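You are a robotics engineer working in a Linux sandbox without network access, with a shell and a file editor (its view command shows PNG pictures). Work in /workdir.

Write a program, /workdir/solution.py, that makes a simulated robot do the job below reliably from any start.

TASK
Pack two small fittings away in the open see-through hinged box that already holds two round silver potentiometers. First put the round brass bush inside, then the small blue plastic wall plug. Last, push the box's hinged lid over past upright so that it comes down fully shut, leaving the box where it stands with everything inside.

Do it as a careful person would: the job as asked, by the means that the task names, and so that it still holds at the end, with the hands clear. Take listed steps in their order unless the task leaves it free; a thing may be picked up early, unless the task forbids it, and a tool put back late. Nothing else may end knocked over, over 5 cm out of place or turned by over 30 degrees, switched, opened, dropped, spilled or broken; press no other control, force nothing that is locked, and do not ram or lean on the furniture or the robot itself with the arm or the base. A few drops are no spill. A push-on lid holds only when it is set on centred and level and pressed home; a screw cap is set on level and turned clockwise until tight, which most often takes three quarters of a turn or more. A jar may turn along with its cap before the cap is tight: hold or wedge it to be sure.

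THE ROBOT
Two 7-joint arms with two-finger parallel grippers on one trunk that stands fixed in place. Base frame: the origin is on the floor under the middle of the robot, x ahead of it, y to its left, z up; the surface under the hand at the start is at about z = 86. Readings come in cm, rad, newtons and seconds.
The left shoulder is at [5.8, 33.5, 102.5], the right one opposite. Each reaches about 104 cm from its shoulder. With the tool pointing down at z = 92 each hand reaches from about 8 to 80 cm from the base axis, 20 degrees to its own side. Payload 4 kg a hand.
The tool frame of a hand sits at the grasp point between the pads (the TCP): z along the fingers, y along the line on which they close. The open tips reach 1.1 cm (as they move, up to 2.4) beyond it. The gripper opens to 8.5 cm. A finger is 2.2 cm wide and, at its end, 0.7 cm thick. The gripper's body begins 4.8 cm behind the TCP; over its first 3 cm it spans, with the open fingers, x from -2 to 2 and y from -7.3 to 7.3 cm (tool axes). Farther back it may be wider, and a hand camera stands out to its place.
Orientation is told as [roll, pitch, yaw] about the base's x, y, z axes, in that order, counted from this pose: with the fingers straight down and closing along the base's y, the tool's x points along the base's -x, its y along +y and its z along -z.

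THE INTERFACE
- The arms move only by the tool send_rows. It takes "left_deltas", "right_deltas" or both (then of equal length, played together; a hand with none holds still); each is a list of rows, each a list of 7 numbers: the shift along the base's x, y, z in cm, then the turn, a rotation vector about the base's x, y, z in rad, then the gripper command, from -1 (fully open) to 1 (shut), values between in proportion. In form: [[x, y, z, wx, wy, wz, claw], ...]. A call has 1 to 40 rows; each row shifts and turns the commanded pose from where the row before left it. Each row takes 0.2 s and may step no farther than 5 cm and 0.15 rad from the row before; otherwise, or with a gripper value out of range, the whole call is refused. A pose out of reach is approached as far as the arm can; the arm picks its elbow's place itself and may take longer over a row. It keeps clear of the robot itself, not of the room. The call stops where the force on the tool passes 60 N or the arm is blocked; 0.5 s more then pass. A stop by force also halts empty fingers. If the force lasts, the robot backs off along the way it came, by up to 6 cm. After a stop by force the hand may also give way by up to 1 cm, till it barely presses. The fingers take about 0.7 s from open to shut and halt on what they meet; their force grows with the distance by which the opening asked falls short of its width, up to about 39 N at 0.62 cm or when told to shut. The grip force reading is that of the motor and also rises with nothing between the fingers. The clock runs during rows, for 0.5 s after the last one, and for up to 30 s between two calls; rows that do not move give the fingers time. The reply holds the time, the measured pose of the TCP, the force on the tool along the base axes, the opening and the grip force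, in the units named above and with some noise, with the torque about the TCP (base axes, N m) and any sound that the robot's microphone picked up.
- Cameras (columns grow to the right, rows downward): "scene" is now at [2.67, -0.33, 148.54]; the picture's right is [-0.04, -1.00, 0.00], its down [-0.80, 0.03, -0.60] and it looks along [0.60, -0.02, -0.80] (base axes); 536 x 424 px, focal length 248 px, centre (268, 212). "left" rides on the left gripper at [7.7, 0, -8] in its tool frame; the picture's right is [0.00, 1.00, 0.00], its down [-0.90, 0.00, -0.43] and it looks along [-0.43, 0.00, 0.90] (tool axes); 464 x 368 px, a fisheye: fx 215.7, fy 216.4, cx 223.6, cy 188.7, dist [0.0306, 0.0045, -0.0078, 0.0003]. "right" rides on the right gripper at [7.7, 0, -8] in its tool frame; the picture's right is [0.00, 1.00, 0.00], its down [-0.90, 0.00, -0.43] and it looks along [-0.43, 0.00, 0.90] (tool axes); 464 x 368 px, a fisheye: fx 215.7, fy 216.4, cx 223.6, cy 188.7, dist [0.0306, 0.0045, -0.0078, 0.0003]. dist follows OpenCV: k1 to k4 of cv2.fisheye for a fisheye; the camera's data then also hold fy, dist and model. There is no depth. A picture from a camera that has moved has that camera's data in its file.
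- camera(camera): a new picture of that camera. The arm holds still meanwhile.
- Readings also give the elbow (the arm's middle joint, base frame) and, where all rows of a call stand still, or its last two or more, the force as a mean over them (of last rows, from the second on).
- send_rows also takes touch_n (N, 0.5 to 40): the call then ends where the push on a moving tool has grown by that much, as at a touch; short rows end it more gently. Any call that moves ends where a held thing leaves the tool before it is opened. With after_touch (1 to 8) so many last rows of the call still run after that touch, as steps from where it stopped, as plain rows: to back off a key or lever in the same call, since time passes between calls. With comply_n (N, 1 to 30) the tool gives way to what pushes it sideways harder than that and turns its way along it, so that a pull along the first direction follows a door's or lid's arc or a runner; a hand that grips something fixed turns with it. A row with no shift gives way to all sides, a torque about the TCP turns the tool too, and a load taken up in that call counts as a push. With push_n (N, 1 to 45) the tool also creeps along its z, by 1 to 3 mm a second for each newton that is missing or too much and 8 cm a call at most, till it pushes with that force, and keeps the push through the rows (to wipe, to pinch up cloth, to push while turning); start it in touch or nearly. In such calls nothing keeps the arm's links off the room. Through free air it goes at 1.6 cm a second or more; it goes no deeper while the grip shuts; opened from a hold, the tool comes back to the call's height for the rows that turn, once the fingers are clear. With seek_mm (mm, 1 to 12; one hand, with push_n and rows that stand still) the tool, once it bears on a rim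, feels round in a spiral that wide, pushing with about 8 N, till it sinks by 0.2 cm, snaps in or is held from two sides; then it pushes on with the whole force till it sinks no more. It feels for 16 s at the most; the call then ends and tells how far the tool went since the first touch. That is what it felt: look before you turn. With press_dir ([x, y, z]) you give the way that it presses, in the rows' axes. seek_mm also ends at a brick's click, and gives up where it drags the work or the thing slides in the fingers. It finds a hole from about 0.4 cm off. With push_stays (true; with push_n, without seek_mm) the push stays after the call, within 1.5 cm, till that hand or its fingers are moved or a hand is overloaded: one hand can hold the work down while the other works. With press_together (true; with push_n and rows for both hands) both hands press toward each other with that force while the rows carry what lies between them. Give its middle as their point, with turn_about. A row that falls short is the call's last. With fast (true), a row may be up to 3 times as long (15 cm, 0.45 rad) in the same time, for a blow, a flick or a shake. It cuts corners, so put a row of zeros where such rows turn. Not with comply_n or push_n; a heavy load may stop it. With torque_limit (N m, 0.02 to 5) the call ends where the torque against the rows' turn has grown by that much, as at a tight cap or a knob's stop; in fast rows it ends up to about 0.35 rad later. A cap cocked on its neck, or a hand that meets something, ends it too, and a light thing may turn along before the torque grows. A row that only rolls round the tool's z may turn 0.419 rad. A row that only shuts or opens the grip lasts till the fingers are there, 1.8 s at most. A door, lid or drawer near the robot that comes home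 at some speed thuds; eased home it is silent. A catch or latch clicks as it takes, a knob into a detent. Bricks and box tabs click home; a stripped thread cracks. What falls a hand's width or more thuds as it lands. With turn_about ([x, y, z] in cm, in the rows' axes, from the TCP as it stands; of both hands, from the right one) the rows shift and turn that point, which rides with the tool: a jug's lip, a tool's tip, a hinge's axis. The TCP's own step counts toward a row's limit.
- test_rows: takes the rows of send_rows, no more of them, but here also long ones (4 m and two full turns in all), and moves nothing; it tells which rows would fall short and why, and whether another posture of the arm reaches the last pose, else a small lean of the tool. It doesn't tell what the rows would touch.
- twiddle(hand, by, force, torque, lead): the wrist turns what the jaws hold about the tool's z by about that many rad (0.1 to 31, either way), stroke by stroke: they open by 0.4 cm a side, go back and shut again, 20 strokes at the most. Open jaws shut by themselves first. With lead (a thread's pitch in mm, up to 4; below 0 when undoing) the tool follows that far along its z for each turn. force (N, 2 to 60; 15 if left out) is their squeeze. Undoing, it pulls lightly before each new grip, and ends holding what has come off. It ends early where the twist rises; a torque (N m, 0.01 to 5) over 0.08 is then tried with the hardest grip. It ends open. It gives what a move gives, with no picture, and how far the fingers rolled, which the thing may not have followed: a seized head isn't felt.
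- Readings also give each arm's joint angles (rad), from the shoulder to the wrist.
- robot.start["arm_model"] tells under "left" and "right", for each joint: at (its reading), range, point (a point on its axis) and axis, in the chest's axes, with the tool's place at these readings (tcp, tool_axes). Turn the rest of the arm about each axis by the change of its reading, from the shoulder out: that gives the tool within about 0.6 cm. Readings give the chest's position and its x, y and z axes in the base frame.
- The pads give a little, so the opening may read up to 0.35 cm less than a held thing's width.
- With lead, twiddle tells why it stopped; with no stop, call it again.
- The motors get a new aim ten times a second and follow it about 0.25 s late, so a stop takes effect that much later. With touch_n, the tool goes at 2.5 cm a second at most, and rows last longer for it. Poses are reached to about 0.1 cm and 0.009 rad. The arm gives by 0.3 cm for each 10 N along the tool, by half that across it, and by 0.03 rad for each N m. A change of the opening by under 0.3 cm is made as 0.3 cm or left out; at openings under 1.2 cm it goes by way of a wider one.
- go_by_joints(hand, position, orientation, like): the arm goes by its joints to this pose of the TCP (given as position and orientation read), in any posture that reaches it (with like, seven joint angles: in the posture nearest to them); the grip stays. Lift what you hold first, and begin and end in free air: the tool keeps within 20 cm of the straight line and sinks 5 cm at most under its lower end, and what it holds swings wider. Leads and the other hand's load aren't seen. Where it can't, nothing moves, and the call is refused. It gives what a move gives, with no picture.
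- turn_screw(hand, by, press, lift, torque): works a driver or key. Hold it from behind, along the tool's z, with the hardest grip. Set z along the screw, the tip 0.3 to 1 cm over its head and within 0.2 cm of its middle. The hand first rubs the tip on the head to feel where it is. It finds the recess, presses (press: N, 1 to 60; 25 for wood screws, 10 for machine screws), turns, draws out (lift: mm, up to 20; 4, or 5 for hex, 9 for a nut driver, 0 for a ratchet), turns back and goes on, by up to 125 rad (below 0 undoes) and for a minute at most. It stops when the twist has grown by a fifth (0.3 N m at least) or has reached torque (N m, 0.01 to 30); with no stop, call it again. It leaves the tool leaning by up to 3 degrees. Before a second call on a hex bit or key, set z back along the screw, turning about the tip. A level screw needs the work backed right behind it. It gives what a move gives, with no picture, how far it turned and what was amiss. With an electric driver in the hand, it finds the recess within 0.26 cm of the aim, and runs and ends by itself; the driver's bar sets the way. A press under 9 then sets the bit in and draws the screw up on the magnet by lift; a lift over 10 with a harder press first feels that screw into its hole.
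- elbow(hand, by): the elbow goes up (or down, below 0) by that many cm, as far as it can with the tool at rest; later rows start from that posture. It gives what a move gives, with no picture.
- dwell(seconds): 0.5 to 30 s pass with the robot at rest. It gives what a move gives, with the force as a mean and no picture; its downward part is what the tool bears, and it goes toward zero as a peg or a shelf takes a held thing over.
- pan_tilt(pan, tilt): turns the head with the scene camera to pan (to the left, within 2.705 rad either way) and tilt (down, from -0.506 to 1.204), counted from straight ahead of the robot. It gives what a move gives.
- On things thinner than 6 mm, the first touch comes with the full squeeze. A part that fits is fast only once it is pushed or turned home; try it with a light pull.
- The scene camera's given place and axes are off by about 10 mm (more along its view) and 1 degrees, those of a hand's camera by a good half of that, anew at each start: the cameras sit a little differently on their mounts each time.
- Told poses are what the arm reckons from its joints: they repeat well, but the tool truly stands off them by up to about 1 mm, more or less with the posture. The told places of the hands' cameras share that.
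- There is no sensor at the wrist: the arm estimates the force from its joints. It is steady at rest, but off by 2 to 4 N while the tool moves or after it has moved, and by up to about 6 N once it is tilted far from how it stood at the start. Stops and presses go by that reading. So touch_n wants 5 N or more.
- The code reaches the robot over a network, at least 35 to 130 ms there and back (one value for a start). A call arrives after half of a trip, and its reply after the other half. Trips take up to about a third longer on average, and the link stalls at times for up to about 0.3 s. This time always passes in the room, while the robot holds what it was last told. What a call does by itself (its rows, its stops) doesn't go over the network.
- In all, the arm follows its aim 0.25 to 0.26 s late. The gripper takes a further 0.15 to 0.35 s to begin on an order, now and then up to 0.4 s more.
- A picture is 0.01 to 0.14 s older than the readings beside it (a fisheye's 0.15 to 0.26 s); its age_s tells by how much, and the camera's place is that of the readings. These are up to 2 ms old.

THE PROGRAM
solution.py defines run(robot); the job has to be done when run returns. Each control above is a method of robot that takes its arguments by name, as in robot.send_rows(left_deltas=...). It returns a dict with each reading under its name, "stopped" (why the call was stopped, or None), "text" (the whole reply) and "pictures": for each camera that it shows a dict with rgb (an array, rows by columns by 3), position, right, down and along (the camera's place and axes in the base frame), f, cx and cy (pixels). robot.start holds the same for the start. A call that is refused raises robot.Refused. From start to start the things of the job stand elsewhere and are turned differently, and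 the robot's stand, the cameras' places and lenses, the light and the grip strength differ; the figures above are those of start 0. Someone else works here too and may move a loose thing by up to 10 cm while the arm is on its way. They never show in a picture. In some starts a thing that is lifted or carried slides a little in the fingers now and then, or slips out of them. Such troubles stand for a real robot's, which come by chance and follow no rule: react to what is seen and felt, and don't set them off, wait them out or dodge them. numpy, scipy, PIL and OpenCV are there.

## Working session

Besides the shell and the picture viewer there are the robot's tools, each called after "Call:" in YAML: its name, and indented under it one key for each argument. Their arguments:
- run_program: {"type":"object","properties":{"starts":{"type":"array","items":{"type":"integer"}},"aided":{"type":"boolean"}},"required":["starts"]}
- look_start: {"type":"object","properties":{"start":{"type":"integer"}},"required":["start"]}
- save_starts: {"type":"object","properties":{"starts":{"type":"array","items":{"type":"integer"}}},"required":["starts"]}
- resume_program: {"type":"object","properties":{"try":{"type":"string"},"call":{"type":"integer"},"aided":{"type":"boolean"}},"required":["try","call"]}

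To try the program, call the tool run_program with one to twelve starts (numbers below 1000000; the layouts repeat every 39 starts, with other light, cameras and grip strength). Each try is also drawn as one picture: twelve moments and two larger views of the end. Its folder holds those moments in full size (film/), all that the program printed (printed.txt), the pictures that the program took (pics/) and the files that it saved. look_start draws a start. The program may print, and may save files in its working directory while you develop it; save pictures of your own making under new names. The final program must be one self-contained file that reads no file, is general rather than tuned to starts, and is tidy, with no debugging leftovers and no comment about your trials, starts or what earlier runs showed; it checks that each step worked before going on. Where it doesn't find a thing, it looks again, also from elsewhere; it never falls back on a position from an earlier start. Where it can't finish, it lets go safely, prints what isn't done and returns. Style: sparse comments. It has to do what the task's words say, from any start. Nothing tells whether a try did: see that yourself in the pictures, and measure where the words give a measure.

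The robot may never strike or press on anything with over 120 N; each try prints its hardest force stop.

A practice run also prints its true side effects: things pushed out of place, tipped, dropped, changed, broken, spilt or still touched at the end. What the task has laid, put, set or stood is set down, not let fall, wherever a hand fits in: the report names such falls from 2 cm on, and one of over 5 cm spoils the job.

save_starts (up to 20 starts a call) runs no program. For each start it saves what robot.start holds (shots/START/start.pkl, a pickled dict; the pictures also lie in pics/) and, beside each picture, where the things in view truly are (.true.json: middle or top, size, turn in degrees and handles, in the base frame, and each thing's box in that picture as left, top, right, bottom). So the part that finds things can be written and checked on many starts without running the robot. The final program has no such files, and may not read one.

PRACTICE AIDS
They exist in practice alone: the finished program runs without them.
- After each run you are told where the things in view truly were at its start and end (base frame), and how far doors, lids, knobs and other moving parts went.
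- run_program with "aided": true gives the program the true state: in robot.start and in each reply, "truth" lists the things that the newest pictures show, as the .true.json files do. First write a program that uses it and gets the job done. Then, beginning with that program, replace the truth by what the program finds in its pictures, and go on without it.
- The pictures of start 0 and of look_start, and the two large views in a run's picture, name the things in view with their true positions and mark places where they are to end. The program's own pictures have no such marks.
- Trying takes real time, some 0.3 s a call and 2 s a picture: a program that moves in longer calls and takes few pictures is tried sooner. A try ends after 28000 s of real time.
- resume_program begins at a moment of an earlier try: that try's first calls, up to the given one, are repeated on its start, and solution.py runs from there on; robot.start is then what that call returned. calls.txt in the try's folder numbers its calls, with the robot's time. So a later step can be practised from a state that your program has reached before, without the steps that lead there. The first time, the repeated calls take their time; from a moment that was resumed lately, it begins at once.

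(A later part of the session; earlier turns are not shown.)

Call:
run_program:
  starts: [3,8,9,12,13,14,15,16,17,18,20,21]
  aided: true

```text
start 3: the program ran to its end; ended at 175 s after 88 calls; force stops 0; side effects: none; picture: runs/011_start3/film.png
truly, at the start (base frame, cm): brass guide bush middle [56.0, 23.0, 86.9], turned -90.0 degrees; clear parts box middle [57.0, 8.0, 87.8], turned -90.0 degrees; blue wall plug middle [54.0, -8.3, 86.2], turned -90.0 degrees; clear box lid middle [61.8, 8.0, 92.5], turned to 120.0 degrees (shut 0.0, open 120.0); volume potentiometer middle [57.0, 11.2, 87.3], turned -90.0 degrees; volume potentiometer middle [57.0, 4.9, 87.3], turned -74.0 degrees; tape hook middle [49.3, 50.2, 87.2], slid to -0.0 (shut 0.0, open 4.5); tester switch middle [68.9, 24.6, 88.0], turned to -12.0 degrees (shut -12.0, open 12.0); small tape measure middle [51.5, 53.4, 87.3], turned -90.0 degrees; router switch middle [73.6, 7.0, 98.9], turned to -12.0 degrees (shut -12.0, open 12.0); router battery middle [77.5, 7.0, 105.0], turned -90.0 degrees; coil tester middle [74.0, 29.0, 88.1], turned -90.0 degrees; mahogany chip middle [70.0, 39.0, 86.5], turned -75.0 degrees
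truly, at the end (base frame, cm): brass guide bush middle [56.2, 8.0, 87.3], turned -88.0 degrees; clear parts box middle [57.3, 8.0, 87.8], turned -89.0 degrees; blue wall plug middle [58.9, 8.1, 86.6], turned -89.0 degrees; clear box lid middle [57.2, 8.0, 89.8], turned to -0.0 degrees (shut 0.0, open 120.0); potentiometer shaft middle [57.5, 11.2, 88.7], turned to 0.0 degrees (shut 0.0, open 300.0); volume potentiometer middle [57.2, 11.2, 87.3], turned -89.0 degrees; potentiometer shaft middle [57.7, 5.0, 88.7], turned to 0.0 degrees (shut 0.0, open 300.0); tester switch middle [68.9, 24.6, 88.0], turned to -12.0 degrees (shut -12.0, open 12.0); volume potentiometer middle [57.4, 4.9, 87.3], turned -73.0 degrees; tape hook middle [49.3, 50.2, 87.2], slid to -0.0 (shut 0.0, open 4.5); router switch middle [73.6, 7.0, 98.9], turned to -12.0 degrees (shut -12.0, open 12.0); small tape measure middle [51.5, 53.4, 87.3], turned -90.0 degrees; coil tester middle [74.0, 29.0, 88.1], turned -90.0 degrees; router battery middle [77.5, 7.0, 105.0], turned -90.0 degrees; mahogany chip middle [70.0, 39.0, 86.5], turned -75.0 degrees; maple chip middle [67.5, -44.0, 86.5], turned -71.0 degrees
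truly, parts that move: clear box lid turns from 0 (shut) to 120 (open) degrees: 120 at the start, -0 to 120 on the way, -0 at the end; tape hook slides from 0 (shut) to 45 (open) mm: -0 at the start, -0 to -0 on the way, -0 at the end; tester switch turns from -12 (shut) to 12 (open) degrees: -12 at the start, -12 to -12 on the way, -12 at the end; router switch turns from -12 (shut) to 12 (open) degrees: -12 at the start, -12 to -12 on the way, -12 at the end; router motor slides from 0 (shut) to 22 (open) mm: -0 at the start, -0 to -0 on the way, -0 at the end; router bit turns from 0 (shut) to 360 (open) degrees: -0 at the start, -0 to -0 on the way, -0 at the end; potentiometer shaft turns from 0 (shut) to 300 (open) degrees: -0 at the start, -0 to -0 on the way, 0 at the end; potentiometer shaft turns from 0 (shut) to 300 (open) degrees: -0 at the start, -0 to -0 on the way, 0 at the end
 carry True 
[17] stow_plug None 
[20] fit_box (Box[57.39  7.99 85.98] 0.7 [0.71 0.71 0.78 0.82]) 
[20] bush_in_space ((0.54 [56.3   7.94 86.38]) (0.30 [56.25  8.03 86.33]) (0.27 [56.2   8.06 86.68])) 
[20] inspect  left Box[57.39  7.99 85.98] 0.7 bush (0.54 [56.3   7.94 86.38]) plug (0.77 [59.06  8.18 85.98] 1.59)
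   feel<push_lid<shut_lid left STOP goal [56.54  7.98 91.59] tcp [56.66  8.   92.44] tip h 4.04 open 0.0 [-0.2, 0.0, 0.7] stopped in row 9 (left hand): the force on the tool changed by as much 157.0 ['heard: thud']
[20] push_lid 3.95 
[23] fit_box (Box[57.39  7.94 85.98] 0.7 [0.56 0.75 0.76 0.84]) 
[23] bush_in_space ((0.34 [56.26  7.94 86.38]) (0.18 [56.2   8.02 86.32]) (0.18 [56.19  8.01 86.33]) (0.18 [56.2   8.02 86.32]) (0.23 [56.17  8.05 86.67]) (0.23 [56.16  8.05 86.68]) (0.23 [56.17  8.05 86.67])) 
[23] inspect  left Box[57.39  7.94 85.98] 0.7 bush (0.34 [56.26  7.94 86.38]) plug (0.34 [59.02  8.16 85.98] 1.57)
Done: both fittings are in the box and its lid is shut.
............................................................................................................................................................................................................................................................................................................................................................................................................................................................................................................................................................................................................................................................................................................................................................................................................................................................................................................................................................................................................................................................................................................................................................................................................................................................................................................................................................................................................................................................................................................................................................

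start 8: the program ran to its end; ended at 174 s after 86 calls; force stops 0; side effects: none; picture: runs/011_start8/film.png
truly, at the start (base frame, cm): brass guide bush middle [51.0, 23.0, 86.9], turned -90.0 degrees; clear parts box middle [52.0, 8.0, 87.8], turned -90.0 degrees; blue wall plug middle [49.0, -8.3, 86.2], turned -90.0 degrees; clear box lid middle [56.8, 8.0, 92.5], turned to 120.0 degrees (shut 0.0, open 120.0); volume potentiometer middle [52.0, 11.2, 87.3], turned -90.0 degrees; volume potentiometer middle [52.0, 4.9, 87.3], turned -74.0 degrees; tester switch middle [63.9, 24.6, 88.0], turned to -12.0 degrees (shut -12.0, open 12.0); beige wood middle [71.0, -14.2, 89.1], slid to 0.0 (shut 0.0, open 1.2); beige wood middle [71.0, -15.8, 89.1], slid to 0.0 (shut 0.0, open 1.2); beige wood middle [71.0, -12.6, 89.1], slid to 0.0 (shut 0.0, open 1.2); beige wood middle [71.0, -17.4, 89.1], slid to 0.0 (shut 0.0, open 1.2); router switch middle [68.6, 7.0, 98.9], turned to -12.0 degrees (shut -12.0, open 12.0); ash practice blank middle [71.0, -15.0, 87.9], turned -90.0 degrees; router battery middle [72.5, 7.0, 105.0], turned -90.0 degrees; tape hook middle [44.3, 50.2, 87.2], slid to -0.0 (shut 0.0, open 4.5); coil tester middle [69.0, 29.0, 88.1], turned -90.0 degrees
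truly, at the end (base frame, cm): brass guide bush middle [51.1, 8.0, 87.3], turned -97.0 degrees; clear parts box middle [52.2, 7.9, 87.8], turned -88.0 degrees; blue wall plug middle [53.6, 7.9, 86.6], turned -86.0 degrees; clear box lid middle [52.1, 7.9, 89.8], turned to -0.0 degrees (shut 0.0, open 120.0); potentiometer shaft middle [52.4, 11.1, 88.7], turned to 0.0 degrees (shut 0.0, open 300.0); volume potentiometer middle [52.1, 11.1, 87.3], turned -89.0 degrees; tester switch middle [63.9, 24.6, 88.0], turned to -12.0 degrees (shut -12.0, open 12.0); potentiometer shaft middle [52.5, 4.9, 88.7], turned to 0.0 degrees (shut 0.0, open 300.0); router switch middle [68.6, 7.0, 98.9], turned to -12.0 degrees (shut -12.0, open 12.0); volume potentiometer middle [52.2, 4.9, 87.3], turned -73.0 degrees; router battery middle [72.5, 7.0, 105.0], turned -90.0 degrees; coil tester middle [69.0, 29.0, 88.1], turned -90.0 degrees; tape hook middle [44.3, 50.2, 87.2], slid to -0.0 (shut 0.0, open 4.5); mahogany chip middle [65.0, 39.0, 86.5], turned -75.0 degrees; cream spare pickup middle [69.5, 20.5, 87.0], turned 2.0 degrees; maple chip middle [62.5, -44.0, 86.5], turned -71.0 degrees
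truly, parts that move: clear box lid turns from 0 (shut) to 120 (open) degrees: 120 at the start, -0 to 120 on the way, -0 at the end; tester switch turns from -12 (shut) to 12 (open) degrees: -12 at the start, -12 to -12 on the way, -12 at the end; beige wood slides from 0 (shut) to 12 (open) mm: 0 at the start, 0 to 0 on the way, 0 at the end; router switch turns from -12 (shut) to 12 (open) degrees: -12 at the start, -12 to -12 on the way, -12 at the end; tape hook slides from 0 (shut) to 45 (open) mm: -0 at the start, -0 to -0 on the way, -0 at the end; router motor slides from 0 (shut) to 22 (open) mm: -0 at the start, -0 to -0 on the way, -0 at the end; router bit turns from 0 (shut) to 360 (open) degrees: -0 at the start, -0 to -0 on the way, -0 at the end; potentiometer shaft turns from 0 (shut) to 300 (open) degrees: -0 at the start, -0 to -0 on the way, -0 at the end
 mu 101.4 []
   grip<stow_plug<pack right ok goal [48.87 -8.27 88.5 ] tcp [48.84 -8.3  88.5 ] tip h 0.07 open 0.44 [1.1, 1.2, 0.6]  103.5 []
[18] fit_box (Box[51.87  7.99 85.97] 0.0 [-0.    0.39  0.48  0.78]) 
[18] carry True 
[18] stow_plug None 
[21] fit_box (Box[52.16  8.05 85.97] 1.4 [0.77 0.8  0.83 0.89]) 
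[21] bush_in_space ((0.52 [51.13  8.12 86.23])) 
[21] inspect  left Box[52.16  8.05 85.97] 1.4 bush (0.52 [51.13  8.12 86.23]) plug (0.61 [53.53  7.72 85.97] 1.56)
   feel<push_lid<shut_lid left STOP goal [51.32  8.03 91.58] tcp [51.41  8.05 92.41] tip h 4.01 open 0.0 [-0.2, -1.1, -0.6] stopped in row 10 (left hand): the force on the tool changed by as muc 156.7 ['heard: thud']
[21] push_lid 3.93 
[24] fit_box (Box[52.16  8.05 85.97] 1.4 [0.57 0.79 0.84 0.89]) 
[24] bush_in_space ((0.46 [50.98  7.96 86.63])) 
[24] inspect  left Box[52.16  8.05 85.97] 1.4 bush (0.46 [50.98  7.96 86.63]) plug (0.37 [53.56  7.44 85.97] 1.50)
Done: both fittings are in the box and its lid is shut.
............................................................................................................................................................................................................................................................................................................................................................................................................................................................................................................................................................................................................................................................................................................................................................................................................................................................................................................................................................................................................................................................................................................................................................................................................................................................................................................................................................................................................................................................................................................................................................

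start 9: the program ran to its end; ended at 174 s after 87 calls; force stops 0; side effects: none; picture: runs/011_start9/film.png
truly, at the start (base frame, cm): brass guide bush middle [66.0, 13.0, 86.9], turned -90.0 degrees; clear parts box middle [67.0, -2.0, 87.8], turned -90.0 degrees; blue wall plug middle [64.0, -18.3, 86.2], turned -90.0 degrees; clear box lid middle [71.8, -2.0, 92.5], turned to 120.0 degrees (shut 0.0, open 120.0); volume potentiometer middle [67.0, 1.2, 87.3], turned -90.0 degrees; small tape measure middle [61.5, 43.4, 87.3], turned -90.0 degrees; volume potentiometer middle [67.0, -5.1, 87.3], turned -74.0 degrees; vice jaw middle [47.1, 47.0, 81.2], slid to -0.0 (shut 0.0, open 10.0)
truly, at the end (base frame, cm): brass guide bush middle [66.0, -1.9, 87.3], turned -96.0 degrees; clear parts box middle [67.1, -2.0, 87.8], turned -89.0 degrees; blue wall plug middle [68.6, -2.0, 86.6], turned -90.0 degrees; clear box lid middle [67.0, -2.0, 89.8], turned to -0.0 degrees (shut 0.0, open 120.0); tape hook middle [59.3, 40.2, 87.2], slid to -0.0 (shut 0.0, open 4.5); small tape measure middle [61.5, 43.4, 87.3], turned -90.0 degrees; vice jaw middle [47.1, 47.0, 81.2], slid to -0.0 (shut 0.0, open 10.0); potentiometer shaft middle [67.4, -5.0, 88.7], turned to 0.0 degrees (shut 0.0, open 300.0); volume potentiometer middle [67.1, -5.1, 87.3], turned -73.0 degrees; potentiometer shaft middle [67.3, 1.2, 88.7], turned to 0.0 degrees (shut 0.0, open 300.0); vice handle middle [47.0, 46.2, 76.7], turned to -0.0 degrees (shut 0.0, open 4500.0); volume potentiometer middle [67.0, 1.2, 87.3], turned -89.0 degrees; tester switch middle [78.9, 14.6, 88.0], turned to -12.0 degrees (shut -12.0, open 12.0); mahogany chip middle [80.0, 29.0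, 86.5], turned -75.0 degrees
truly, parts that move: clear box lid turns from 0 (shut) to 120 (open) degrees: 120 at the start, -0 to 120 on the way, -0 at the end; vice jaw slides from 0 (shut) to 100 (open) mm: -0 at the start, -0 to -0 on the way, -0 at the end; vice handle turns from 0 (shut) to 4500 (open) degrees: -0 at the start, -0 to -0 on the way, -0 at the end; long clamp handle turns from -540 (shut) to 1440 (open) degrees: -100 at the start, -100 to -100 on the way, -100 at the end; tester switch turns from -12 (shut) to 12 (open) degrees: -12 at the start, -12 to -12 on the way, -12 at the end; long clamp head slides from -40 (shut) to 39 (open) mm: 0 at the start, 0 to 0 on the way, 0 at the end; tape hook slides from 0 (shut) to 45 (open) mm: -0 at the start, -0 to -0 on the way, -0 at the end; router switch turns from -12 (shut) to 12 (open) degrees: -12 at the start, -12 to -12 on the way, -12 at the end
  88.55] tcp [ 63.95 -18.26  88.56] tip h 0.13 open 0.44 [-1.2, 0.0, 2.5]  108.1 []
[17] fit_box (Box[66.9  -1.95 85.94] -0.7 [-0.    0.41  0.62  0.77]) 
[17] carry True 
[17] stow_plug None 
[20] fit_box (Box[67.06 -2.   85.94] 1.4 [0.69 0.76 0.84 0.88]) 
[20] bush_in_space ((0.55 [66.03 -1.86 86.2 ]) (0.24 [65.2  -1.6  87.39]) (0.28 [65.22 -2.04 87.46])) 
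[20] inspect  right Box[67.06 -2.   85.94] 1.4 bush (0.55 [66.03 -1.86 86.2 ]) plug (0.74 [68.59 -1.87 85.94] 1.56)
   feel<push_lid<shut_lid right STOP goal [65.54 -2.04 91.69] tcp [65.54 -2.03 92.59] tip h 4.34 open 0.0 [-1.1, -0.7, 2.7] stopped in row 9 (right hand): the force on the tool changed by as muc 156.5 ['heard: thud']
[20] push_lid 4.01 
[23] fit_box (Box[67.06 -2.   85.94] 1.4 [0.72 0.79 0.82 0.87]) 
[23] bush_in_space ((0.47 [65.96 -1.86 86.25])) 
[23] inspect  right Box[67.06 -2.   85.94] 1.4 bush (0.47 [65.96 -1.86 86.25]) plug (0.31 [68.54 -1.92 85.94] 1.58)
Done: both fittings are in the box and its lid is shut.
............................................................................................................................................................................................................................................................................................................................................................................................................................................................................................................................................................................................................................................................................................................................................................................................................................................................................................................................................................................................................................................................................................................................................................................................................................................................................................................................................................................................................................................................................................................................................................

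start 12: the program ran to its end; ended at 167 s after 80 calls; force stops 0; side effects: none; picture: runs/011_start12/film.png
truly, at the start (base frame, cm): brass guide bush middle [61.0, 18.0, 86.9], turned -90.0 degrees; clear parts box middle [62.0, 3.0, 87.8], turned -90.0 degrees; blue wall plug middle [59.0, -13.3, 86.2], turned -90.0 degrees; clear box lid middle [66.8, 3.0, 92.5], turned to 120.0 degrees (shut 0.0, open 120.0); volume potentiometer middle [62.0, -0.1, 87.3], turned -74.0 degrees; volume potentiometer middle [62.0, 6.2, 87.3], turned -90.0 degrees; router switch middle [78.6, 2.0, 98.9], turned to -12.0 degrees (shut -12.0, open 12.0); router battery middle [82.5, 2.0, 105.0], turned -90.0 degrees; router motor middle [82.5, 2.0, 96.1], slid to -0.0 (shut 0.0, open 2.2)
truly, at the end (base frame, cm): brass guide bush middle [61.2, 2.9, 87.3], turned -97.0 degrees; clear parts box middle [62.3, 3.0, 87.8], turned -89.0 degrees; blue wall plug middle [63.8, 3.1, 86.6], turned -90.0 degrees; clear box lid middle [62.2, 2.9, 89.8], turned to -0.0 degrees (shut 0.0, open 120.0); tape hook middle [54.3, 45.2, 87.2], slid to -0.0 (shut 0.0, open 4.5); potentiometer shaft middle [62.5, 6.1, 88.7], turned to 0.0 degrees (shut 0.0, open 300.0); small tape measure middle [56.5, 48.4, 87.3], turned -90.0 degrees; volume potentiometer middle [62.2, 6.1, 87.3], turned -89.0 degrees; tester switch middle [73.9, 19.6, 88.0], turned to -12.0 degrees (shut -12.0, open 12.0); potentiometer shaft middle [62.6, 0.0, 88.7], turned to 0.0 degrees (shut 0.0, open 300.0); volume potentiometer middle [62.3, -0.1, 87.3], turned -73.0 degrees; mahogany chip middle [75.0, 34.0, 86.5], turned -75.0 degrees; vice jaw middle [42.1, 52.0, 81.2], slid to -0.0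 (shut 0.0, open 10.0); coil tester middle [79.0, 24.0, 88.1], turned -90.0 degrees; router switch middle [78.6, 2.0, 98.9], turned to -12.0 degrees (shut -12.0, open 12.0); vice handle middle [42.0, 51.2, 76.7], turned to -0.0 degrees (shut 0.0, open 4500.0)
truly, parts that move: clear box lid turns from 0 (shut) to 120 (open) degrees: 120 at the start, -0 to 120 on the way, -0 at the end; router switch turns from -12 (shut) to 12 (open) degrees: -12 at the start, -12 to -12 on the way, -12 at the end; router motor slides from 0 (shut) to 22 (open) mm: -0 at the start, -0 to -0 on the way, -0 at the end; tape hook slides from 0 (shut) to 45 (open) mm: -0 at the start, -0 to -0 on the way, -0 at the end; tester switch turns from -12 (shut) to 12 (open) degrees: -12 at the start, -12 to -12 on the way, -12 at the end; vice jaw slides from 0 (shut) to 100 (open) mm: -0 at the start, -0 to -0 on the way, -0 at the end; vice handle turns from 0 (shut) to 4500 (open) degrees: -0 at the start, -0 to -0 on the way, -0 at the end; router bit turns from 0 (shut) to 360 (open) degrees: -0 at the start, -0 to -0 on the way, -0 at the end
anged by as mu 92.9 []
   grip<stow_plug<pack right ok goal [ 59.   -13.49  88.5 ] tcp [ 58.99 -13.46  88.55] tip h 0.12 open 0.44 [1.4, 0.2, 0.6]  95.1 []
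[15] fit_box (Box[61.94  2.89 85.99] 0.0 [-0.    0.42  0.66  0.83]) 
[15] carry True 
[15] stow_plug None 
[18] fit_box (Box[62.24  2.94 85.99] 0.7 [0.73 0.79 0.8  0.87]) 
[18] bush_in_space ((0.54 [60.98  2.88 86.57])) 
[18] inspect  left Box[62.24  2.94 85.99] 0.7 bush (0.54 [60.98  2.88 86.57]) plug (0.68 [63.69  3.14 85.99] 1.57)
   feel<push_lid<shut_lid left STOP goal [61.09  2.93 91.69] tcp [61.15  2.93 92.53] tip h 4.18 open 0.0 [0.5, -1.6, 2.1] stopped in row 10 (left hand): the force on the tool changed by as muc 149.1 []
[18] push_lid 3.94 
[21] fit_box (Box[62.19  2.89 85.99] 0.7 [0.72 0.76 0.81 0.86]) 
[21] bush_in_space ((0.47 [61.04  2.94 86.48])) 
[21] inspect  left Box[62.19  2.89 85.99] 0.7 bush (0.47 [61.04  2.94 86.48]) plug (0.28 [63.84  3.27 85.99] 1.62)
Done: both fittings are in the box and its lid is shut.
............................................................................................................................................................................................................................................................................................................................................................................................................................................................................................................................................................................................................................................................................................................................................................................................................................................................................................................................................................................................................................................................................................................................................................................................................................................................................................................................................................................................................................................................................................................................................................

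start 13: the program ran to its end; ended at 180 s after 86 calls; force stops 0; side effects: none; picture: runs/011_start13/film.png
truly, at the start (base frame, cm): brass guide bush middle [61.0, 18.0, 86.9], turned -90.0 degrees; clear parts box middle [62.0, 3.0, 87.8], turned -90.0 degrees; blue wall plug middle [59.0, -13.3, 86.2], turned -90.0 degrees; clear box lid middle [66.8, 3.0, 92.5], turned to 120.0 degrees (shut 0.0, open 120.0); volume potentiometer middle [62.0, 6.2, 87.3], turned -90.0 degrees; volume potentiometer middle [62.0, -0.1, 87.3], turned -74.0 degrees
truly, at the end (base frame, cm): brass guide bush middle [61.2, 2.9, 87.3], turned -97.0 degrees; clear parts box middle [62.2, 3.0, 87.8], turned -89.0 degrees; blue wall plug middle [63.8, 3.1, 86.6], turned -89.0 degrees; clear box lid middle [62.1, 2.9, 89.8], turned to -0.0 degrees (shut 0.0, open 120.0); tape hook middle [54.3, 45.2, 87.2], slid to -0.0 (shut 0.0, open 4.5); potentiometer shaft middle [62.5, 6.2, 88.7], turned to 0.0 degrees (shut 0.0, open 300.0); small tape measure middle [56.5, 48.4, 87.3], turned -90.0 degrees; volume potentiometer middle [62.2, 6.1, 87.3], turned -89.0 degrees; tester switch middle [73.9, 19.6, 88.0], turned to -12.0 degrees (shut -12.0, open 12.0); potentiometer shaft middle [62.6, 0.0, 88.7], turned to 0.0 degrees (shut 0.0, open 300.0); volume potentiometer middle [62.3, -0.1, 87.3], turned -73.0 degrees; mahogany chip middle [75.0, 34.0, 86.5], turned -75.0 degrees; vice jaw middle [42.1, 52.0, 81.2], slid to -0.0 (shut 0.0, open 10.0); coil tester middle [79.0, 24.0, 88.1], turned -90.0 degrees; router switch middle [78.6, 2.0, 98.9], turned to -12.0 degrees (shut -12.0, open 12.0); vice handle middle [42.0, 51.2, 76.7], turned to -0.0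 degrees (shut 0.0, open 4500.0)
truly, parts that move: clear box lid turns from 0 (shut) to 120 (open) degrees: 120 at the start, -0 to 120 on the way, -0 at the end; tape hook slides from 0 (shut) to 45 (open) mm: -0 at the start, -0 to -0 on the way, -0 at the end; tester switch turns from -12 (shut) to 12 (open) degrees: -12 at the start, -12 to -12 on the way, -12 at the end; vice jaw slides from 0 (shut) to 100 (open) mm: -0 at the start, -0 to -0 on the way, -0 at the end; router switch turns from -12 (shut) to 12 (open) degrees: -12 at the start, -12 to -12 on the way, -12 at the end; vice handle turns from 0 (shut) to 4500 (open) degrees: -0 at the start, -0 to -0 on the way, -0 at the end; router motor slides from 0 (shut) to 22 (open) mm: -0 at the start, -0 to -0 on the way, -0 at the end; router bit turns from 0 (shut) to 360 (open) degrees: -0 at the start, -0 to -0 on the way, -0 at the end
56] tcp [ 58.96 -13.5   88.56] tip h 0.13 open 0.43 [0.7, 0.7, 0.3]  96.0 []
[15] fit_box (Box[62.04  2.84 85.97] 0.0 [-0.    0.39  0.6   0.77]) 
[15] carry True 
[15] stow_plug None 
[18] fit_box (Box[62.19  2.89 85.97] 0.7 [0.39 0.58 0.63 0.82]) 
[21] fit_box (Box[62.19  2.89 85.97] 0.7 [0.61 0.63 0.68 0.84]) 
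[21] bush_in_space ((0.51 [61.12  2.75 86.46])) 
[21] inspect  left Box[62.19  2.89 85.97] 0.7 bush (0.51 [61.12  2.75 86.46]) plug (0.72 [63.65  3.32 85.97] -1.55)
   feel<push_lid<shut_lid left STOP goal [61.04  2.88 91.67] tcp [61.01  2.91 92.56] tip h 4.21 open 0.0 [-1.0, 1.1, 0.4] stopped in row 9 (left hand): the force on the tool changed by as much 162.6 ['heard: thud']
[21] push_lid 3.99 
[24] fit_box (Box[62.2   2.84 85.97] 1.4 [0.65 0.68 0.73 0.83]) 
[24] bush_in_space ((0.37 [61.07  2.77 86.52])) 
[24] inspect  left Box[62.2   2.84 85.97] 1.4 bush (0.37 [61.07  2.77 86.52]) plug (0.35 [63.73  2.58 85.97] 1.48)
Done: both fittings are in the box and its lid is shut.
............................................................................................................................................................................................................................................................................................................................................................................................................................................................................................................................................................................................................................................................................................................................................................................................................................................................................................................................................................................................................................................................................................................................................................................................................................................................................................................................................................................................................................................................................................................................................................

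start 14: the program ran to its end; ended at 161 s after 80 calls; force stops 0; side effects: none; picture: runs/011_start14/film.png
truly, at the start (base frame, cm): brass guide bush middle [51.0, 18.0, 86.9], turned -90.0 degrees; clear parts box middle [52.0, 3.0, 87.8], turned -90.0 degrees; blue wall plug middle [49.0, -13.3, 86.2], turned -90.0 degrees; clear box lid middle [56.8, 3.0, 92.5], turned to 120.0 degrees (shut 0.0, open 120.0); volume potentiometer middle [52.0, -0.1, 87.3], turned -74.0 degrees; volume potentiometer middle [52.0, 6.2, 87.3], turned -90.0 degrees; router switch middle [68.6, 2.0, 98.9], turned to -12.0 degrees (shut -12.0, open 12.0); tester switch middle [63.9, 19.6, 88.0], turned to -12.0 degrees (shut -12.0, open 12.0); router battery middle [72.5, 2.0, 105.0], turned -90.0 degrees; beige wood middle [71.0, -19.2, 89.1], slid to 0.0 (shut 0.0, open 1.2); beige wood middle [71.0, -20.8, 89.1], slid to 0.0 (shut 0.0, open 1.2); beige wood middle [71.0, -22.4, 89.1], slid to 0.0 (shut 0.0, open 1.2); ash practice blank middle [71.0, -20.0, 87.9], turned -90.0 degrees; router motor middle [72.5, 2.0, 96.1], slid to -0.0 (shut 0.0, open 2.2); coil tester middle [69.0, 24.0, 88.1], turned -90.0 degrees; cream spare pickup middle [69.5, 15.5, 87.0], turned 2.0 degrees
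truly, at the end (base frame, cm): brass guide bush middle [51.1, 3.0, 87.3], turned -97.0 degrees; clear parts box middle [52.2, 3.0, 87.8], turned -89.0 degrees; blue wall plug middle [54.0, 3.2, 86.6], turned -79.0 degrees; clear box lid middle [52.1, 3.0, 89.8], turned to -0.0 degrees (shut 0.0, open 120.0); potentiometer shaft middle [52.4, 6.2, 88.7], turned to 0.0 degrees (shut 0.0, open 300.0); tester switch middle [63.9, 19.6, 88.0], turned to -12.0 degrees (shut -12.0, open 12.0); volume potentiometer middle [52.1, 6.2, 87.3], turned -89.0 degrees; small tape measure middle [46.5, 48.4, 87.3], turned -90.0 degrees; mahogany chip middle [65.0, 34.0, 86.5], turned -75.0 degrees; coil tester middle [69.0, 24.0, 88.1], turned -90.0 degrees; potentiometer shaft middle [52.5, 0.0, 88.7], turned to 0.0 degrees (shut 0.0, open 300.0); router switch middle [68.6, 2.0, 98.9], turned to -12.0 degrees (shut -12.0, open 12.0); ash practice blank middle [71.0, -20.0, 87.9], turned -90.0 degrees; volume potentiometer middle [52.2, -0.1, 87.3], turned -73.0 degrees; cream spare pickup middle [69.5, 15.5, 87.0], turned 2.0 degrees; router battery middle [72.5, 2.0, 105.0], turned -90.0 degrees
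truly, parts that move: clear box lid turns from 0 (shut) to 120 (open) degrees: 120 at the start, -0 to 120 on the way, -0 at the end; router switch turns from -12 (shut) to 12 (open) degrees: -12 at the start, -12 to -12 on the way, -12 at the end; tester switch turns from -12 (shut) to 12 (open) degrees: -12 at the start, -12 to -12 on the way, -12 at the end; beige wood slides from 0 (shut) to 12 (open) mm: 0 at the start, 0 to 0 on the way, 0 at the end; router motor slides from 0 (shut) to 22 (open) mm: -0 at the start, -0 to -0 on the way, -0 at the end; tape hook slides from 0 (shut) to 45 (open) mm: -0 at the start, -0 to -0 on the way, -0 at the end; router bit turns from 0 (shut) to 360 (open) degrees: -0 at the start, -0 to -0 on the way, -0 at the end; potentiometer shaft turns from 0 (shut) to 300 (open) degrees: -0 at the start, -0 to -0 on the way, 0 at the end
 open 0.43 [0.2, 2.1, 0.8]  91.3 []
[15] fit_box (Box[51.96  2.95 85.98] 0.0 [-0.    0.41  0.63  0.79]) 
[15] carry True 
[15] stow_plug None 
[18] fit_box (Box[52.11  2.96 85.98] 1.4 [0.75 0.79 0.81 0.89]) 
[18] bush_in_space ((0.55 [51.08  3.11 86.39]) (0.31 [50.96  3.11 86.46]) (0.29 [50.97  3.16 86.67])) 
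[18] inspect  left Box[52.11  2.96 85.98] 1.4 bush (0.55 [51.08  3.11 86.39]) plug (0.79 [54.05  3.25 85.98] 1.76)
   feel<push_lid<shut_lid left STOP goal [51.27  2.94 91.59] tcp [51.35  2.92 92.44] tip h 4.04 open 0.0 [0.3, 0.2, 1.6] stopped in row 9 (left hand): the force on the tool changed by as much 143.7 ['heard: thud']
[18] push_lid 3.95 
[21] fit_box (Box[52.16  2.96 85.98] 1.4 [0.57 0.76 0.81 0.87]) 
[21] bush_in_space ((0.44 [51.05  3.08 86.44]) (0.24 [51.    3.12 86.45]) (0.25 [50.98  3.14 86.62])) 
[21] inspect  left Box[52.16  2.96 85.98] 1.4 bush (0.44 [51.05  3.08 86.44]) plug (0.46 [54.05  3.28 85.98] 1.77)
Done: both fittings are in the box and its lid is shut.
............................................................................................................................................................................................................................................................................................................................................................................................................................................................................................................................................................................................................................................................................................................................................................................................................................................................................................................................................................................................................................................................................................................................................................................................................................................................................................................................................................................................................................................................................................................................................................

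start 15: the program ran to its end; ended at 170 s after 81 calls; force stops 0; side effects: none; picture: runs/011_start15/film.png
truly, at the start (base frame, cm): brass guide bush middle [51.0, 18.0, 86.9], turned -90.0 degrees; clear parts box middle [52.0, 3.0, 87.8], turned -90.0 degrees; blue wall plug middle [49.0, -13.3, 86.2], turned -90.0 degrees; clear box lid middle [56.8, 3.0, 92.5], turned to 120.0 degrees (shut 0.0, open 120.0); volume potentiometer middle [52.0, -0.1, 87.3], turned -74.0 degrees; volume potentiometer middle [52.0, 6.2, 87.3], turned -90.0 degrees; router switch middle [68.6, 2.0, 98.9], turned to -12.0 degrees (shut -12.0, open 12.0); router battery middle [72.5, 2.0, 105.0], turned -90.0 degrees; tester switch middle [63.9, 19.6, 88.0], turned to -12.0 degrees (shut -12.0, open 12.0); tape hook middle [44.3, 45.3, 87.2], slid to -0.0 (shut 0.0, open 4.5)
truly, at the end (base frame, cm): brass guide bush middle [50.9, 3.1, 87.3], turned -99.0 degrees; clear parts box middle [52.0, 3.0, 87.8], turned -90.0 degrees; blue wall plug middle [49.5, 3.1, 88.3], turned -90.0 degrees; clear box lid middle [51.9, 3.0, 89.8], turned to -0.0 degrees (shut 0.0, open 120.0); potentiometer shaft middle [52.3, 6.2, 88.7], turned to 0.0 degrees (shut 0.0, open 300.0); tester switch middle [63.9, 19.6, 88.0], turned to -12.0 degrees (shut -12.0, open 12.0); volume potentiometer middle [52.0, 6.2, 87.3], turned -90.0 degrees; small tape measure middle [46.5, 48.4, 87.3], turned -90.0 degrees; mahogany chip middle [65.0, 34.0, 86.5], turned -75.0 degrees; coil tester middle [69.0, 24.0, 88.1], turned -90.0 degrees; beige wood middle [71.0, -22.4, 89.1], slid to 0.0 (shut 0.0, open 1.2); beige wood middle [71.0, -20.8, 89.1], slid to 0.0 (shut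 0.0, open 1.2); beige wood middle [71.0, -19.2, 89.1], slid to 0.0 (shut 0.0, open 1.2); potentiometer shaft middle [52.3, 0.0, 88.7], turned to 0.0 degrees (shut 0.0, open 300.0); router switch middle [68.6, 2.0, 98.9], turned to -12.0 degrees (shut -12.0, open 12.0); ash practice blank middle [71.0, -20.0, 87.9], turned -90.0 degrees
truly, parts that move: clear box lid turns from 0 (shut) to 120 (open) degrees: 120 at the start, -0 to 120 on the way, -0 at the end; router switch turns from -12 (shut) to 12 (open) degrees: -12 at the start, -12 to -12 on the way, -12 at the end; tester switch turns from -12 (shut) to 12 (open) degrees: -12 at the start, -12 to -12 on the way, -12 at the end; tape hook slides from 0 (shut) to 45 (open) mm: -0 at the start, -0 to -0 on the way, -0 at the end; router motor slides from 0 (shut) to 22 (open) mm: -0 at the start, -0 to -0 on the way, -0 at the end; router bit turns from 0 (shut) to 360 (open) degrees: -0 at the start, -0 to -0 on the way, -0 at the end; potentiometer shaft turns from 0 (shut) to 300 (open) degrees: -0 at the start, -0 to -0 on the way, -0 at the end; potentiometer shaft turns from 0 (shut) to 300 (open) degrees: -0 at the start, -0 to -0 on the way, 0 at the end
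_box (Box[51.95  3.   85.98] 0.0 [0.77 0.78 0.78 0.83]) 
[20] bush_in_space ((0.49 [50.91  3.11 86.35]) (0.16 [ 65.81 -12.2   85.82]) (0.25 [51.17  2.84 85.85]) (0.19 [ 65.57 -11.98  86.06]) (0.27 [51.07  2.97 86.26]) (0.17 [ 65.73 -12.2   85.8 ])) 
[20] inspect  right Box[51.95  3.   85.98] 0.0 bush (0.49 [50.91  3.11 86.35]) plug (0.92 [49.1   3.2  85.98] -1.59)
   feel<push_lid<shut_lid right STOP goal [51.11  3.   91.59] tcp [51.04  3.   92.44] tip h 4.04 open 0.0 [-0.9, -1.5, 1.5] stopped in row 9 (right hand): the force on the tool changed by as muc 152.1 ['heard: thud']
[20] push_lid 3.95 
[23] fit_box (Box[52.    3.   85.98] 0.0 [0.77 0.78 0.79 0.79]) 
[23] bush_in_space ((0.36 [50.91  3.11 86.31]) (0.17 [50.7   3.19 86.61]) (0.19 [51.16  2.88 85.87]) (0.17 [50.71  3.08 86.62]) (0.19 [51.07  3.   86.17])) 
[23] inspect  right Box[52.    3.   85.98] 0.0 bush (0.36 [50.91  3.11 86.31]) plug (0.84 [49.1   3.16 85.98] -1.59)
Done: both fittings are in the box and its lid is shut.
.........................................................................................................................................................................................................................................................................................................................................................................................................................................................................................................................................................................................................................................................................................................................................................................................................................................................................................................................................................................................................................................................................................................................................................................................................................................................................................................................................................................................................................................................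...................................................................................................

start 16: the program ran to its end; ended at 181 s after 90 calls; force stops 0; side effects: none; picture: runs/011_start16/film.png
truly, at the start (base frame, cm): brass guide bush middle [61.0, 13.0, 86.9], turned -90.0 degrees; clear parts box middle [62.0, -2.0, 87.8], turned -90.0 degrees; blue wall plug middle [59.0, -18.3, 86.2], turned -90.0 degrees; clear box lid middle [66.8, -2.0, 92.5], turned to 120.0 degrees (shut 0.0, open 120.0); volume potentiometer middle [62.0, 1.2, 87.3], turned -90.0 degrees; volume potentiometer middle [62.0, -5.1, 87.3], turned -74.0 degrees
truly, at the end (base frame, cm): brass guide bush middle [61.2, -2.1, 87.3], turned -132.0 degrees; clear parts box middle [62.3, -2.0, 87.8], turned -89.0 degrees; blue wall plug middle [63.7, -1.8, 86.6], turned -94.0 degrees; clear box lid middle [62.2, -2.0, 89.8], turned to -0.0 degrees (shut 0.0, open 120.0); tape hook middle [54.3, 40.2, 87.2], slid to -0.0 (shut 0.0, open 4.5); small tape measure middle [56.5, 43.4, 87.3], turned -90.0 degrees; potentiometer shaft middle [62.7, -5.0, 88.7], turned to 0.0 degrees (shut 0.0, open 300.0); volume potentiometer middle [62.4, -5.1, 87.3], turned -73.0 degrees; vice jaw middle [42.1, 47.0, 81.2], slid to -0.0 (shut 0.0, open 10.0); potentiometer shaft middle [62.6, 1.2, 88.7], turned to 0.0 degrees (shut 0.0, open 300.0); volume potentiometer middle [62.3, 1.2, 87.3], turned -89.0 degrees; tester switch middle [73.9, 14.6, 88.0], turned to -12.0 degrees (shut -12.0, open 12.0); mahogany chip middle [75.0, 29.0, 86.5], turned -75.0 degrees; vice handle middle [42.0, 46.2, 76.7], turned to -0.0 degrees (shut 0.0, open 4500.0); coil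 tester middle [79.0, 19.0, 88.1], turned -90.0 degrees; beige wood middle [81.0, -27.4, 89.1], slid to 0.0 (shut 0.0, open 1.2)
truly, parts that move: clear box lid turns from 0 (shut) to 120 (open) degrees: 120 at the start, -0 to 120 on the way, -0 at the end; tape hook slides from 0 (shut) to 45 (open) mm: -0 at the start, -0 to -0 on the way, -0 at the end; vice jaw slides from 0 (shut) to 100 (open) mm: -0 at the start, -0 to -0 on the way, -0 at the end; tester switch turns from -12 (shut) to 12 (open) degrees: -12 at the start, -12 to -12 on the way, -12 at the end; vice handle turns from 0 (shut) to 4500 (open) degrees: -0 at the start, -0 to -0 on the way, -0 at the end; long clamp handle turns from -540 (shut) to 1440 (open) degrees: -100 at the start, -100 to -100 on the way, -100 at the end; router switch turns from -12 (shut) to 12 (open) degrees: -12 at the start, -12 to -12 on the way, -12 at the end; router motor slides from 0 (shut) to 22 (open) mm: -0 at the start, -0 to -0 on the way, -0 at the end
.43  88.55] tip h 0.12 open 0.44 [1.0, 1.2, 0.5]  115.3 []
[20] fit_box (Box[62.09 -1.93 85.98] 0.7 [-0.    0.39  0.61  0.79]) 
[20] carry True 
[20] stow_plug None 
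[23] fit_box (Box[62.44 -1.93 85.98] 0.7 [0.65 0.68 0.74 0.84]) 
[23] bush_in_space ((0.57 [61.33 -2.08 86.4 ]) (0.28 [60.56 -1.63 87.63])) 
[23] inspect  right Box[62.44 -1.93 85.98] 0.7 bush (0.57 [61.33 -2.08 86.4 ]) plug (0.53 [63.87 -1.48 85.98] 1.50)
   feel<push_lid<shut_lid right STOP goal [61.24 -1.94 91.68] tcp [61.3  -1.93 92.57] tip h 4.23 open 0.0 [-0.1, 0.3, 1.4] stopped in row 10 (right hand): the force on the tool changed by as mu 164.1 ['heard: thud']
[23] push_lid 3.99 
[26] fit_box (Box[62.44 -1.93 85.98] 0.7 [0.56 0.61 0.71 0.82]) 
[26] bush_in_space ((0.46 [61.37 -2.   86.29]) (0.27 [61.21 -1.92 86.51]) (0.28 [61.24 -2.   86.5 ])) 
[26] inspect  right Box[62.44 -1.93 85.98] 0.7 bush (0.46 [61.37 -2.   86.29]) plug (0.27 [63.83 -1.61 85.98] 1.49)
Done: both fittings are in the box and its lid is shut.
............................................................................................................................................................................................................................................................................................................................................................................................................................................................................................................................................................................................................................................................................................................................................................................................................................................................................................................................................................................................................................................................................................................................................................................................................................................................................................................................................................................................................................................................................................................................................................

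start 17: the program ran to its end; ended at 165 s after 80 calls; force stops 0; side effects: none; picture: runs/011_start17/film.png
truly, at the start (base frame, cm): brass guide bush middle [66.0, 18.0, 86.9], turned -90.0 degrees; clear parts box middle [67.0, 3.0, 87.8], turned -90.0 degrees; blue wall plug middle [64.0, -13.3, 86.2], turned -90.0 degrees; clear box lid middle [71.8, 3.0, 92.5], turned to 120.0 degrees (shut 0.0, open 120.0); volume potentiometer middle [67.0, 6.2, 87.3], turned -90.0 degrees; volume potentiometer middle [67.0, -0.1, 87.3], turned -74.0 degrees; tape hook middle [59.3, 45.2, 87.2], slid to -0.0 (shut 0.0, open 4.5)
truly, at the end (base frame, cm): brass guide bush middle [66.0, 3.0, 87.3], turned -99.0 degrees; clear parts box middle [67.1, 3.0, 87.8], turned -90.0 degrees; blue wall plug middle [68.6, 3.1, 86.6], turned -90.0 degrees; clear box lid middle [67.0, 3.0, 89.8], turned to -0.0 degrees (shut 0.0, open 120.0); tape hook middle [59.3, 45.2, 87.2], slid to -0.0 (shut 0.0, open 4.5); small tape measure middle [61.5, 48.4, 87.3], turned -90.0 degrees; potentiometer shaft middle [67.3, 6.2, 88.7], turned to 0.0 degrees (shut 0.0, open 300.0); volume potentiometer middle [67.0, 6.2, 87.3], turned -90.0 degrees; vice jaw middle [47.1, 52.0, 81.2], slid to -0.0 (shut 0.0, open 10.0); potentiometer shaft middle [67.4, 0.0, 88.7], turned to 0.0 degrees (shut 0.0, open 300.0); tester switch middle [78.9, 19.6, 88.0], turned to -12.0 degrees (shut -12.0, open 12.0); volume potentiometer middle [67.1, -0.1, 87.3], turned -74.0 degrees; vice handle middle [47.0, 51.2, 76.7], turned to -0.0 degrees (shut 0.0, open 4500.0); mahogany chip middle [80.0, 34.0, 86.5], turned -75.0 degrees
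truly, parts that move: clear box lid turns from 0 (shut) to 120 (open) degrees: 120 at the start, -0 to 120 on the way, -0 at the end; tape hook slides from 0 (shut) to 45 (open) mm: -0 at the start, -0 to -0 on the way, -0 at the end; vice jaw slides from 0 (shut) to 100 (open) mm: -0 at the start, -0 to -0 on the way, -0 at the end; tester switch turns from -12 (shut) to 12 (open) degrees: -12 at the start, -12 to -12 on the way, -12 at the end; vice handle turns from 0 (shut) to 4500 (open) degrees: -0 at the start, -0 to -0 on the way, -0 at the end; router motor slides from 0 (shut) to 22 (open) mm: -0 at the start, -0 to -0 on the way, -0 at the end; potentiometer shaft turns from 0 (shut) to 300 (open) degrees: -0 at the start, -0 to -0 on the way, 0 at the end; potentiometer shaft turns from 0 (shut) to 300 (open) degrees: -0 at the start, -0 to -0 on the way, 0 at the end
 92.2 []
   grip<stow_plug<pack right ok goal [ 64.   -13.43  88.54] tcp [ 63.9  -13.47  88.54] tip h 0.11 open 0.44 [0.2, -0.7, 1.4]  94.3 []
[15] fit_box (Box[66.98  2.87 85.95] 0.0 [-0.    0.44  0.66  0.79]) 
[15] carry True 
[15] stow_plug None 
[18] fit_box (Box[67.03  3.02 85.95] 0.7 [0.69 0.76 0.82 0.87]) 
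[18] bush_in_space ((0.52 [66.06  3.13 86.26])) 
[18] inspect  left Box[67.03  3.02 85.95] 0.7 bush (0.52 [66.06  3.13 86.26]) plug (0.78 [68.64  3.24 85.95] 1.58)
   feel<push_lid<shut_lid left STOP goal [65.57  3.   91.69] tcp [65.43  2.88 92.56] tip h 4.28 open 0.0 [1.6, -1.4, 1.6] stopped in row 9 (left hand): the force on the tool changed by as much 147.7 ['heard: thud']
[18] push_lid 3.96 
[21] fit_box (Box[67.03  3.02 85.95] 0.7 [0.55 0.81 0.83 0.86]) 
[21] bush_in_space ((0.38 [65.95  3.05 86.49])) 
[21] inspect  left Box[67.03  3.02 85.95] 0.7 bush (0.38 [65.95  3.05 86.49]) plug (0.67 [68.91  3.55 85.95] 1.57)
Done: both fittings are in the box and its lid is shut.
............................................................................................................................................................................................................................................................................................................................................................................................................................................................................................................................................................................................................................................................................................................................................................................................................................................................................................................................................................................................................................................................................................................................................................................................................................................................................................................................................................................................................................................................................................................................................................

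start 18: the program ran to its end; ended at 163 s after 79 calls; force stops 0; side effects: none; picture: runs/011_start18/film.png
truly, at the start (base frame, cm): brass guide bush middle [51.0, 13.0, 86.9], turned -90.0 degrees; clear parts box middle [52.0, -2.0, 87.8], turned -90.0 degrees; blue wall plug middle [49.0, -18.3, 86.2], turned -90.0 degrees; clear box lid middle [56.8, -2.0, 92.5], turned to 120.0 degrees (shut 0.0, open 120.0); volume potentiometer middle [52.0, 1.2, 87.3], turned -90.0 degrees; tester switch middle [63.9, 14.6, 88.0], turned to -12.0 degrees (shut -12.0, open 12.0); tape hook middle [44.3, 40.2, 87.2], slid to -0.0 (shut 0.0, open 4.5); volume potentiometer middle [52.0, -5.1, 87.3], turned -74.0 degrees; coil tester middle [69.0, 19.0, 88.1], turned -90.0 degrees; mahogany chip middle [65.0, 29.0, 86.5], turned -75.0 degrees; router switch middle [68.6, -3.0, 98.9], turned to -12.0 degrees (shut -12.0, open 12.0); small tape measure middle [46.5, 43.4, 87.3], turned -90.0 degrees; cream spare pickup middle [69.5, 10.5, 87.0], turned 2.0 degrees; router battery middle [72.5, -3.0, 105.0], turned -90.0 degrees; white spare pickup middle [69.5, 6.5, 87.0], turned -3.0 degrees; router motor middle [72.5, -3.0, 96.1], slid to -0.0 (shut 0.0, open 2.2)
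truly, at the end (base frame, cm): brass guide bush middle [51.2, -2.1, 87.3], turned -97.0 degrees; clear parts box middle [52.3, -2.0, 87.8], turned -89.0 degrees; blue wall plug middle [53.8, -2.0, 86.6], turned -85.0 degrees; clear box lid middle [52.2, -2.0, 89.8], turned to -0.0 degrees (shut 0.0, open 120.0); small tape measure middle [46.5, 43.4, 87.3], turned -90.0 degrees; potentiometer shaft middle [52.7, -5.0, 88.7], turned to 0.0 degrees (shut 0.0, open 300.0); tester switch middle [63.9, 14.6, 88.0], turned to -12.0 degrees (shut -12.0, open 12.0); mahogany chip middle [65.0, 29.0, 86.5], turned -75.0 degrees; volume potentiometer middle [52.4, -5.1, 87.3], turned -73.0 degrees; potentiometer shaft middle [52.6, 1.2, 88.7], turned to 0.0 degrees (shut 0.0, open 300.0); coil tester middle [69.0, 19.0, 88.1], turned -90.0 degrees; beige wood middle [71.0, -27.4, 89.1], slid to 0.0 (shut 0.0, open 1.2); router switch middle [68.6, -3.0, 98.9], turned to -12.0 degrees (shut -12.0, open 12.0); ash practice blank middle [71.0, -25.0, 87.9], turned -90.0 degrees; volume potentiometer middle [52.3, 1.2, 87.3], turned -89.0 degrees; router battery middle [72.5, -3.0, 105.0], turned -90.0 degrees
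truly, parts that move: clear box lid turns from 0 (shut) to 120 (open) degrees: 120 at the start, -0 to 120 on the way, -0 at the end; tester switch turns from -12 (shut) to 12 (open) degrees: -12 at the start, -12 to -12 on the way, -12 at the end; tape hook slides from 0 (shut) to 45 (open) mm: -0 at the start, -0 to -0 on the way, -0 at the end; router switch turns from -12 (shut) to 12 (open) degrees: -12 at the start, -12 to -12 on the way, -12 at the end; router motor slides from 0 (shut) to 22 (open) mm: -0 at the start, -0 to -0 on the way, -0 at the end; vice jaw slides from 0 (shut) to 100 (open) mm: -0 at the start, -0 to -0 on the way, -0 at the end; beige wood slides from 0 (shut) to 12 (open) mm: 0 at the start, 0 to 0 on the way, 0 at the end; router bit turns from 0 (shut) to 360 (open) degrees: -0 at the start, -0 to -0 on the way, -0 at the end
0.44 [0.3, -0.5, -0.2]  95.7 []
[15] fit_box (Box[51.9  -1.95 85.95] 0.0 [-0.    0.45  0.69  0.84]) 
[15] carry True 
[15] stow_plug None 
[18] fit_box (Box[52.2  -2.   85.95] 0.7 [0.76 0.78 0.78 0.85]) 
[18] bush_in_space ((0.55 [51.   -2.18 86.54]) (0.21 [50.3  -1.86 87.57]) (0.23 [50.37 -2.22 87.36])) 
[18] inspect  right Box[52.2  -2.   85.95] 0.7 bush (0.55 [51.   -2.18 86.54]) plug (0.68 [53.72 -1.93 85.95] 1.66)
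   feel<push_lid<shut_lid right STOP goal [51.35 -2.01 91.56] tcp [51.33 -2.12 92.37] tip h 3.97 open 0.0 [1.0, -0.7, 0.1] stopped in row 8 (right hand): the force on the tool changed by as muc 145.3 ['heard: thud']
[18] push_lid 3.91 
[21] fit_box (Box[52.25 -2.   85.95] 1.4 [0.62 0.74 0.8  0.83]) 
[21] bush_in_space ((0.45 [51.05 -2.16 86.42]) (0.24 [51.01 -2.05 86.56]) (0.23 [51.06 -2.06 86.31])) 
[21] inspect  right Box[52.25 -2.   85.95] 1.4 bush (0.45 [51.05 -2.16 86.42]) plug (0.65 [54.03 -2.33 85.95] 1.67)
Done: both fittings are in the box and its lid is shut.
............................................................................................................................................................................................................................................................................................................................................................................................................................................................................................................................................................................................................................................................................................................................................................................................................................................................................................................................................................................................................................................................................................................................................................................................................................................................................................................................................................................................................................................................................................................................................................

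start 20: the program ran to its end; ended at 154 s after 78 calls; force stops 0; side effects: none; picture: runs/011_start20/film.png
truly, at the start (base frame, cm): brass guide bush middle [61.0, 28.0, 86.9], turned -90.0 degrees; clear parts box middle [62.0, 13.0, 87.8], turned -90.0 degrees; clear box lid middle [66.8, 13.0, 92.5], turned to 120.0 degrees (shut 0.0, open 120.0); volume potentiometer middle [62.0, 16.2, 87.3], turned -90.0 degrees; volume potentiometer middle [62.0, 9.9, 87.3], turned -74.0 degrees
truly, at the end (base frame, cm): brass guide bush middle [61.1, 13.0, 87.3], turned -98.0 degrees; clear parts box middle [62.1, 13.0, 87.8], turned -90.0 degrees; blue wall plug middle [63.5, 13.0, 86.6], turned -87.0 degrees; clear box lid middle [62.0, 13.0, 89.8], turned to -0.0 degrees (shut 0.0, open 120.0); potentiometer shaft middle [62.4, 16.2, 88.7], turned to 0.0 degrees (shut 0.0, open 300.0); volume potentiometer middle [62.1, 16.2, 87.3], turned -90.0 degrees; potentiometer shaft middle [62.4, 10.0, 88.7], turned to 0.0 degrees (shut 0.0, open 300.0); volume potentiometer middle [62.1, 9.9, 87.3], turned -75.0 degrees; tester switch middle [73.9, 29.6, 88.0], turned to -12.0 degrees (shut -12.0, open 12.0); router switch middle [78.6, 12.0, 98.9], turned to -12.0 degrees (shut -12.0, open 12.0); maple chip middle [72.5, -39.0, 86.5], turned -71.0 degrees; router battery middle [82.5, 12.0, 105.0], turned -90.0 degrees; small tape measure middle [56.5, 58.4, 87.3], turned -90.0 degrees; coil tester middle [79.0, 34.0, 88.1], turned -90.0 degrees; maple brace middle [79.2, -28.0, 86.9], turned -90.0 degrees; cream spare pickup middle [79.5, 25.5, 87.0], turned 2.0 degrees
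truly, parts that move: clear box lid turns from 0 (shut) to 120 (open) degrees: 120 at the start, -0 to 120 on the way, -0 at the end; tester switch turns from -12 (shut) to 12 (open) degrees: -12 at the start, -12 to -12 on the way, -12 at the end; router switch turns from -12 (shut) to 12 (open) degrees: -12 at the start, -12 to -12 on the way, -12 at the end; tape hook slides from 0 (shut) to 45 (open) mm: -0 at the start, -0 to -0 on the way, -0 at the end; router motor slides from 0 (shut) to 22 (open) mm: -0 at the start, -0 to -0 on the way, -0 at the end; router bit turns from 0 (shut) to 360 (open) degrees: -0 at the start, -0 to -0 on the way, -0 at the end; potentiometer shaft turns from 0 (shut) to 300 (open) degrees: -0 at the start, -0 to -0 on the way, 0 at the end; potentiometer shaft turns from 0 (shut) to 300 (open) degrees: -0 at the start, -0 to -0 on the way, 0 at the end
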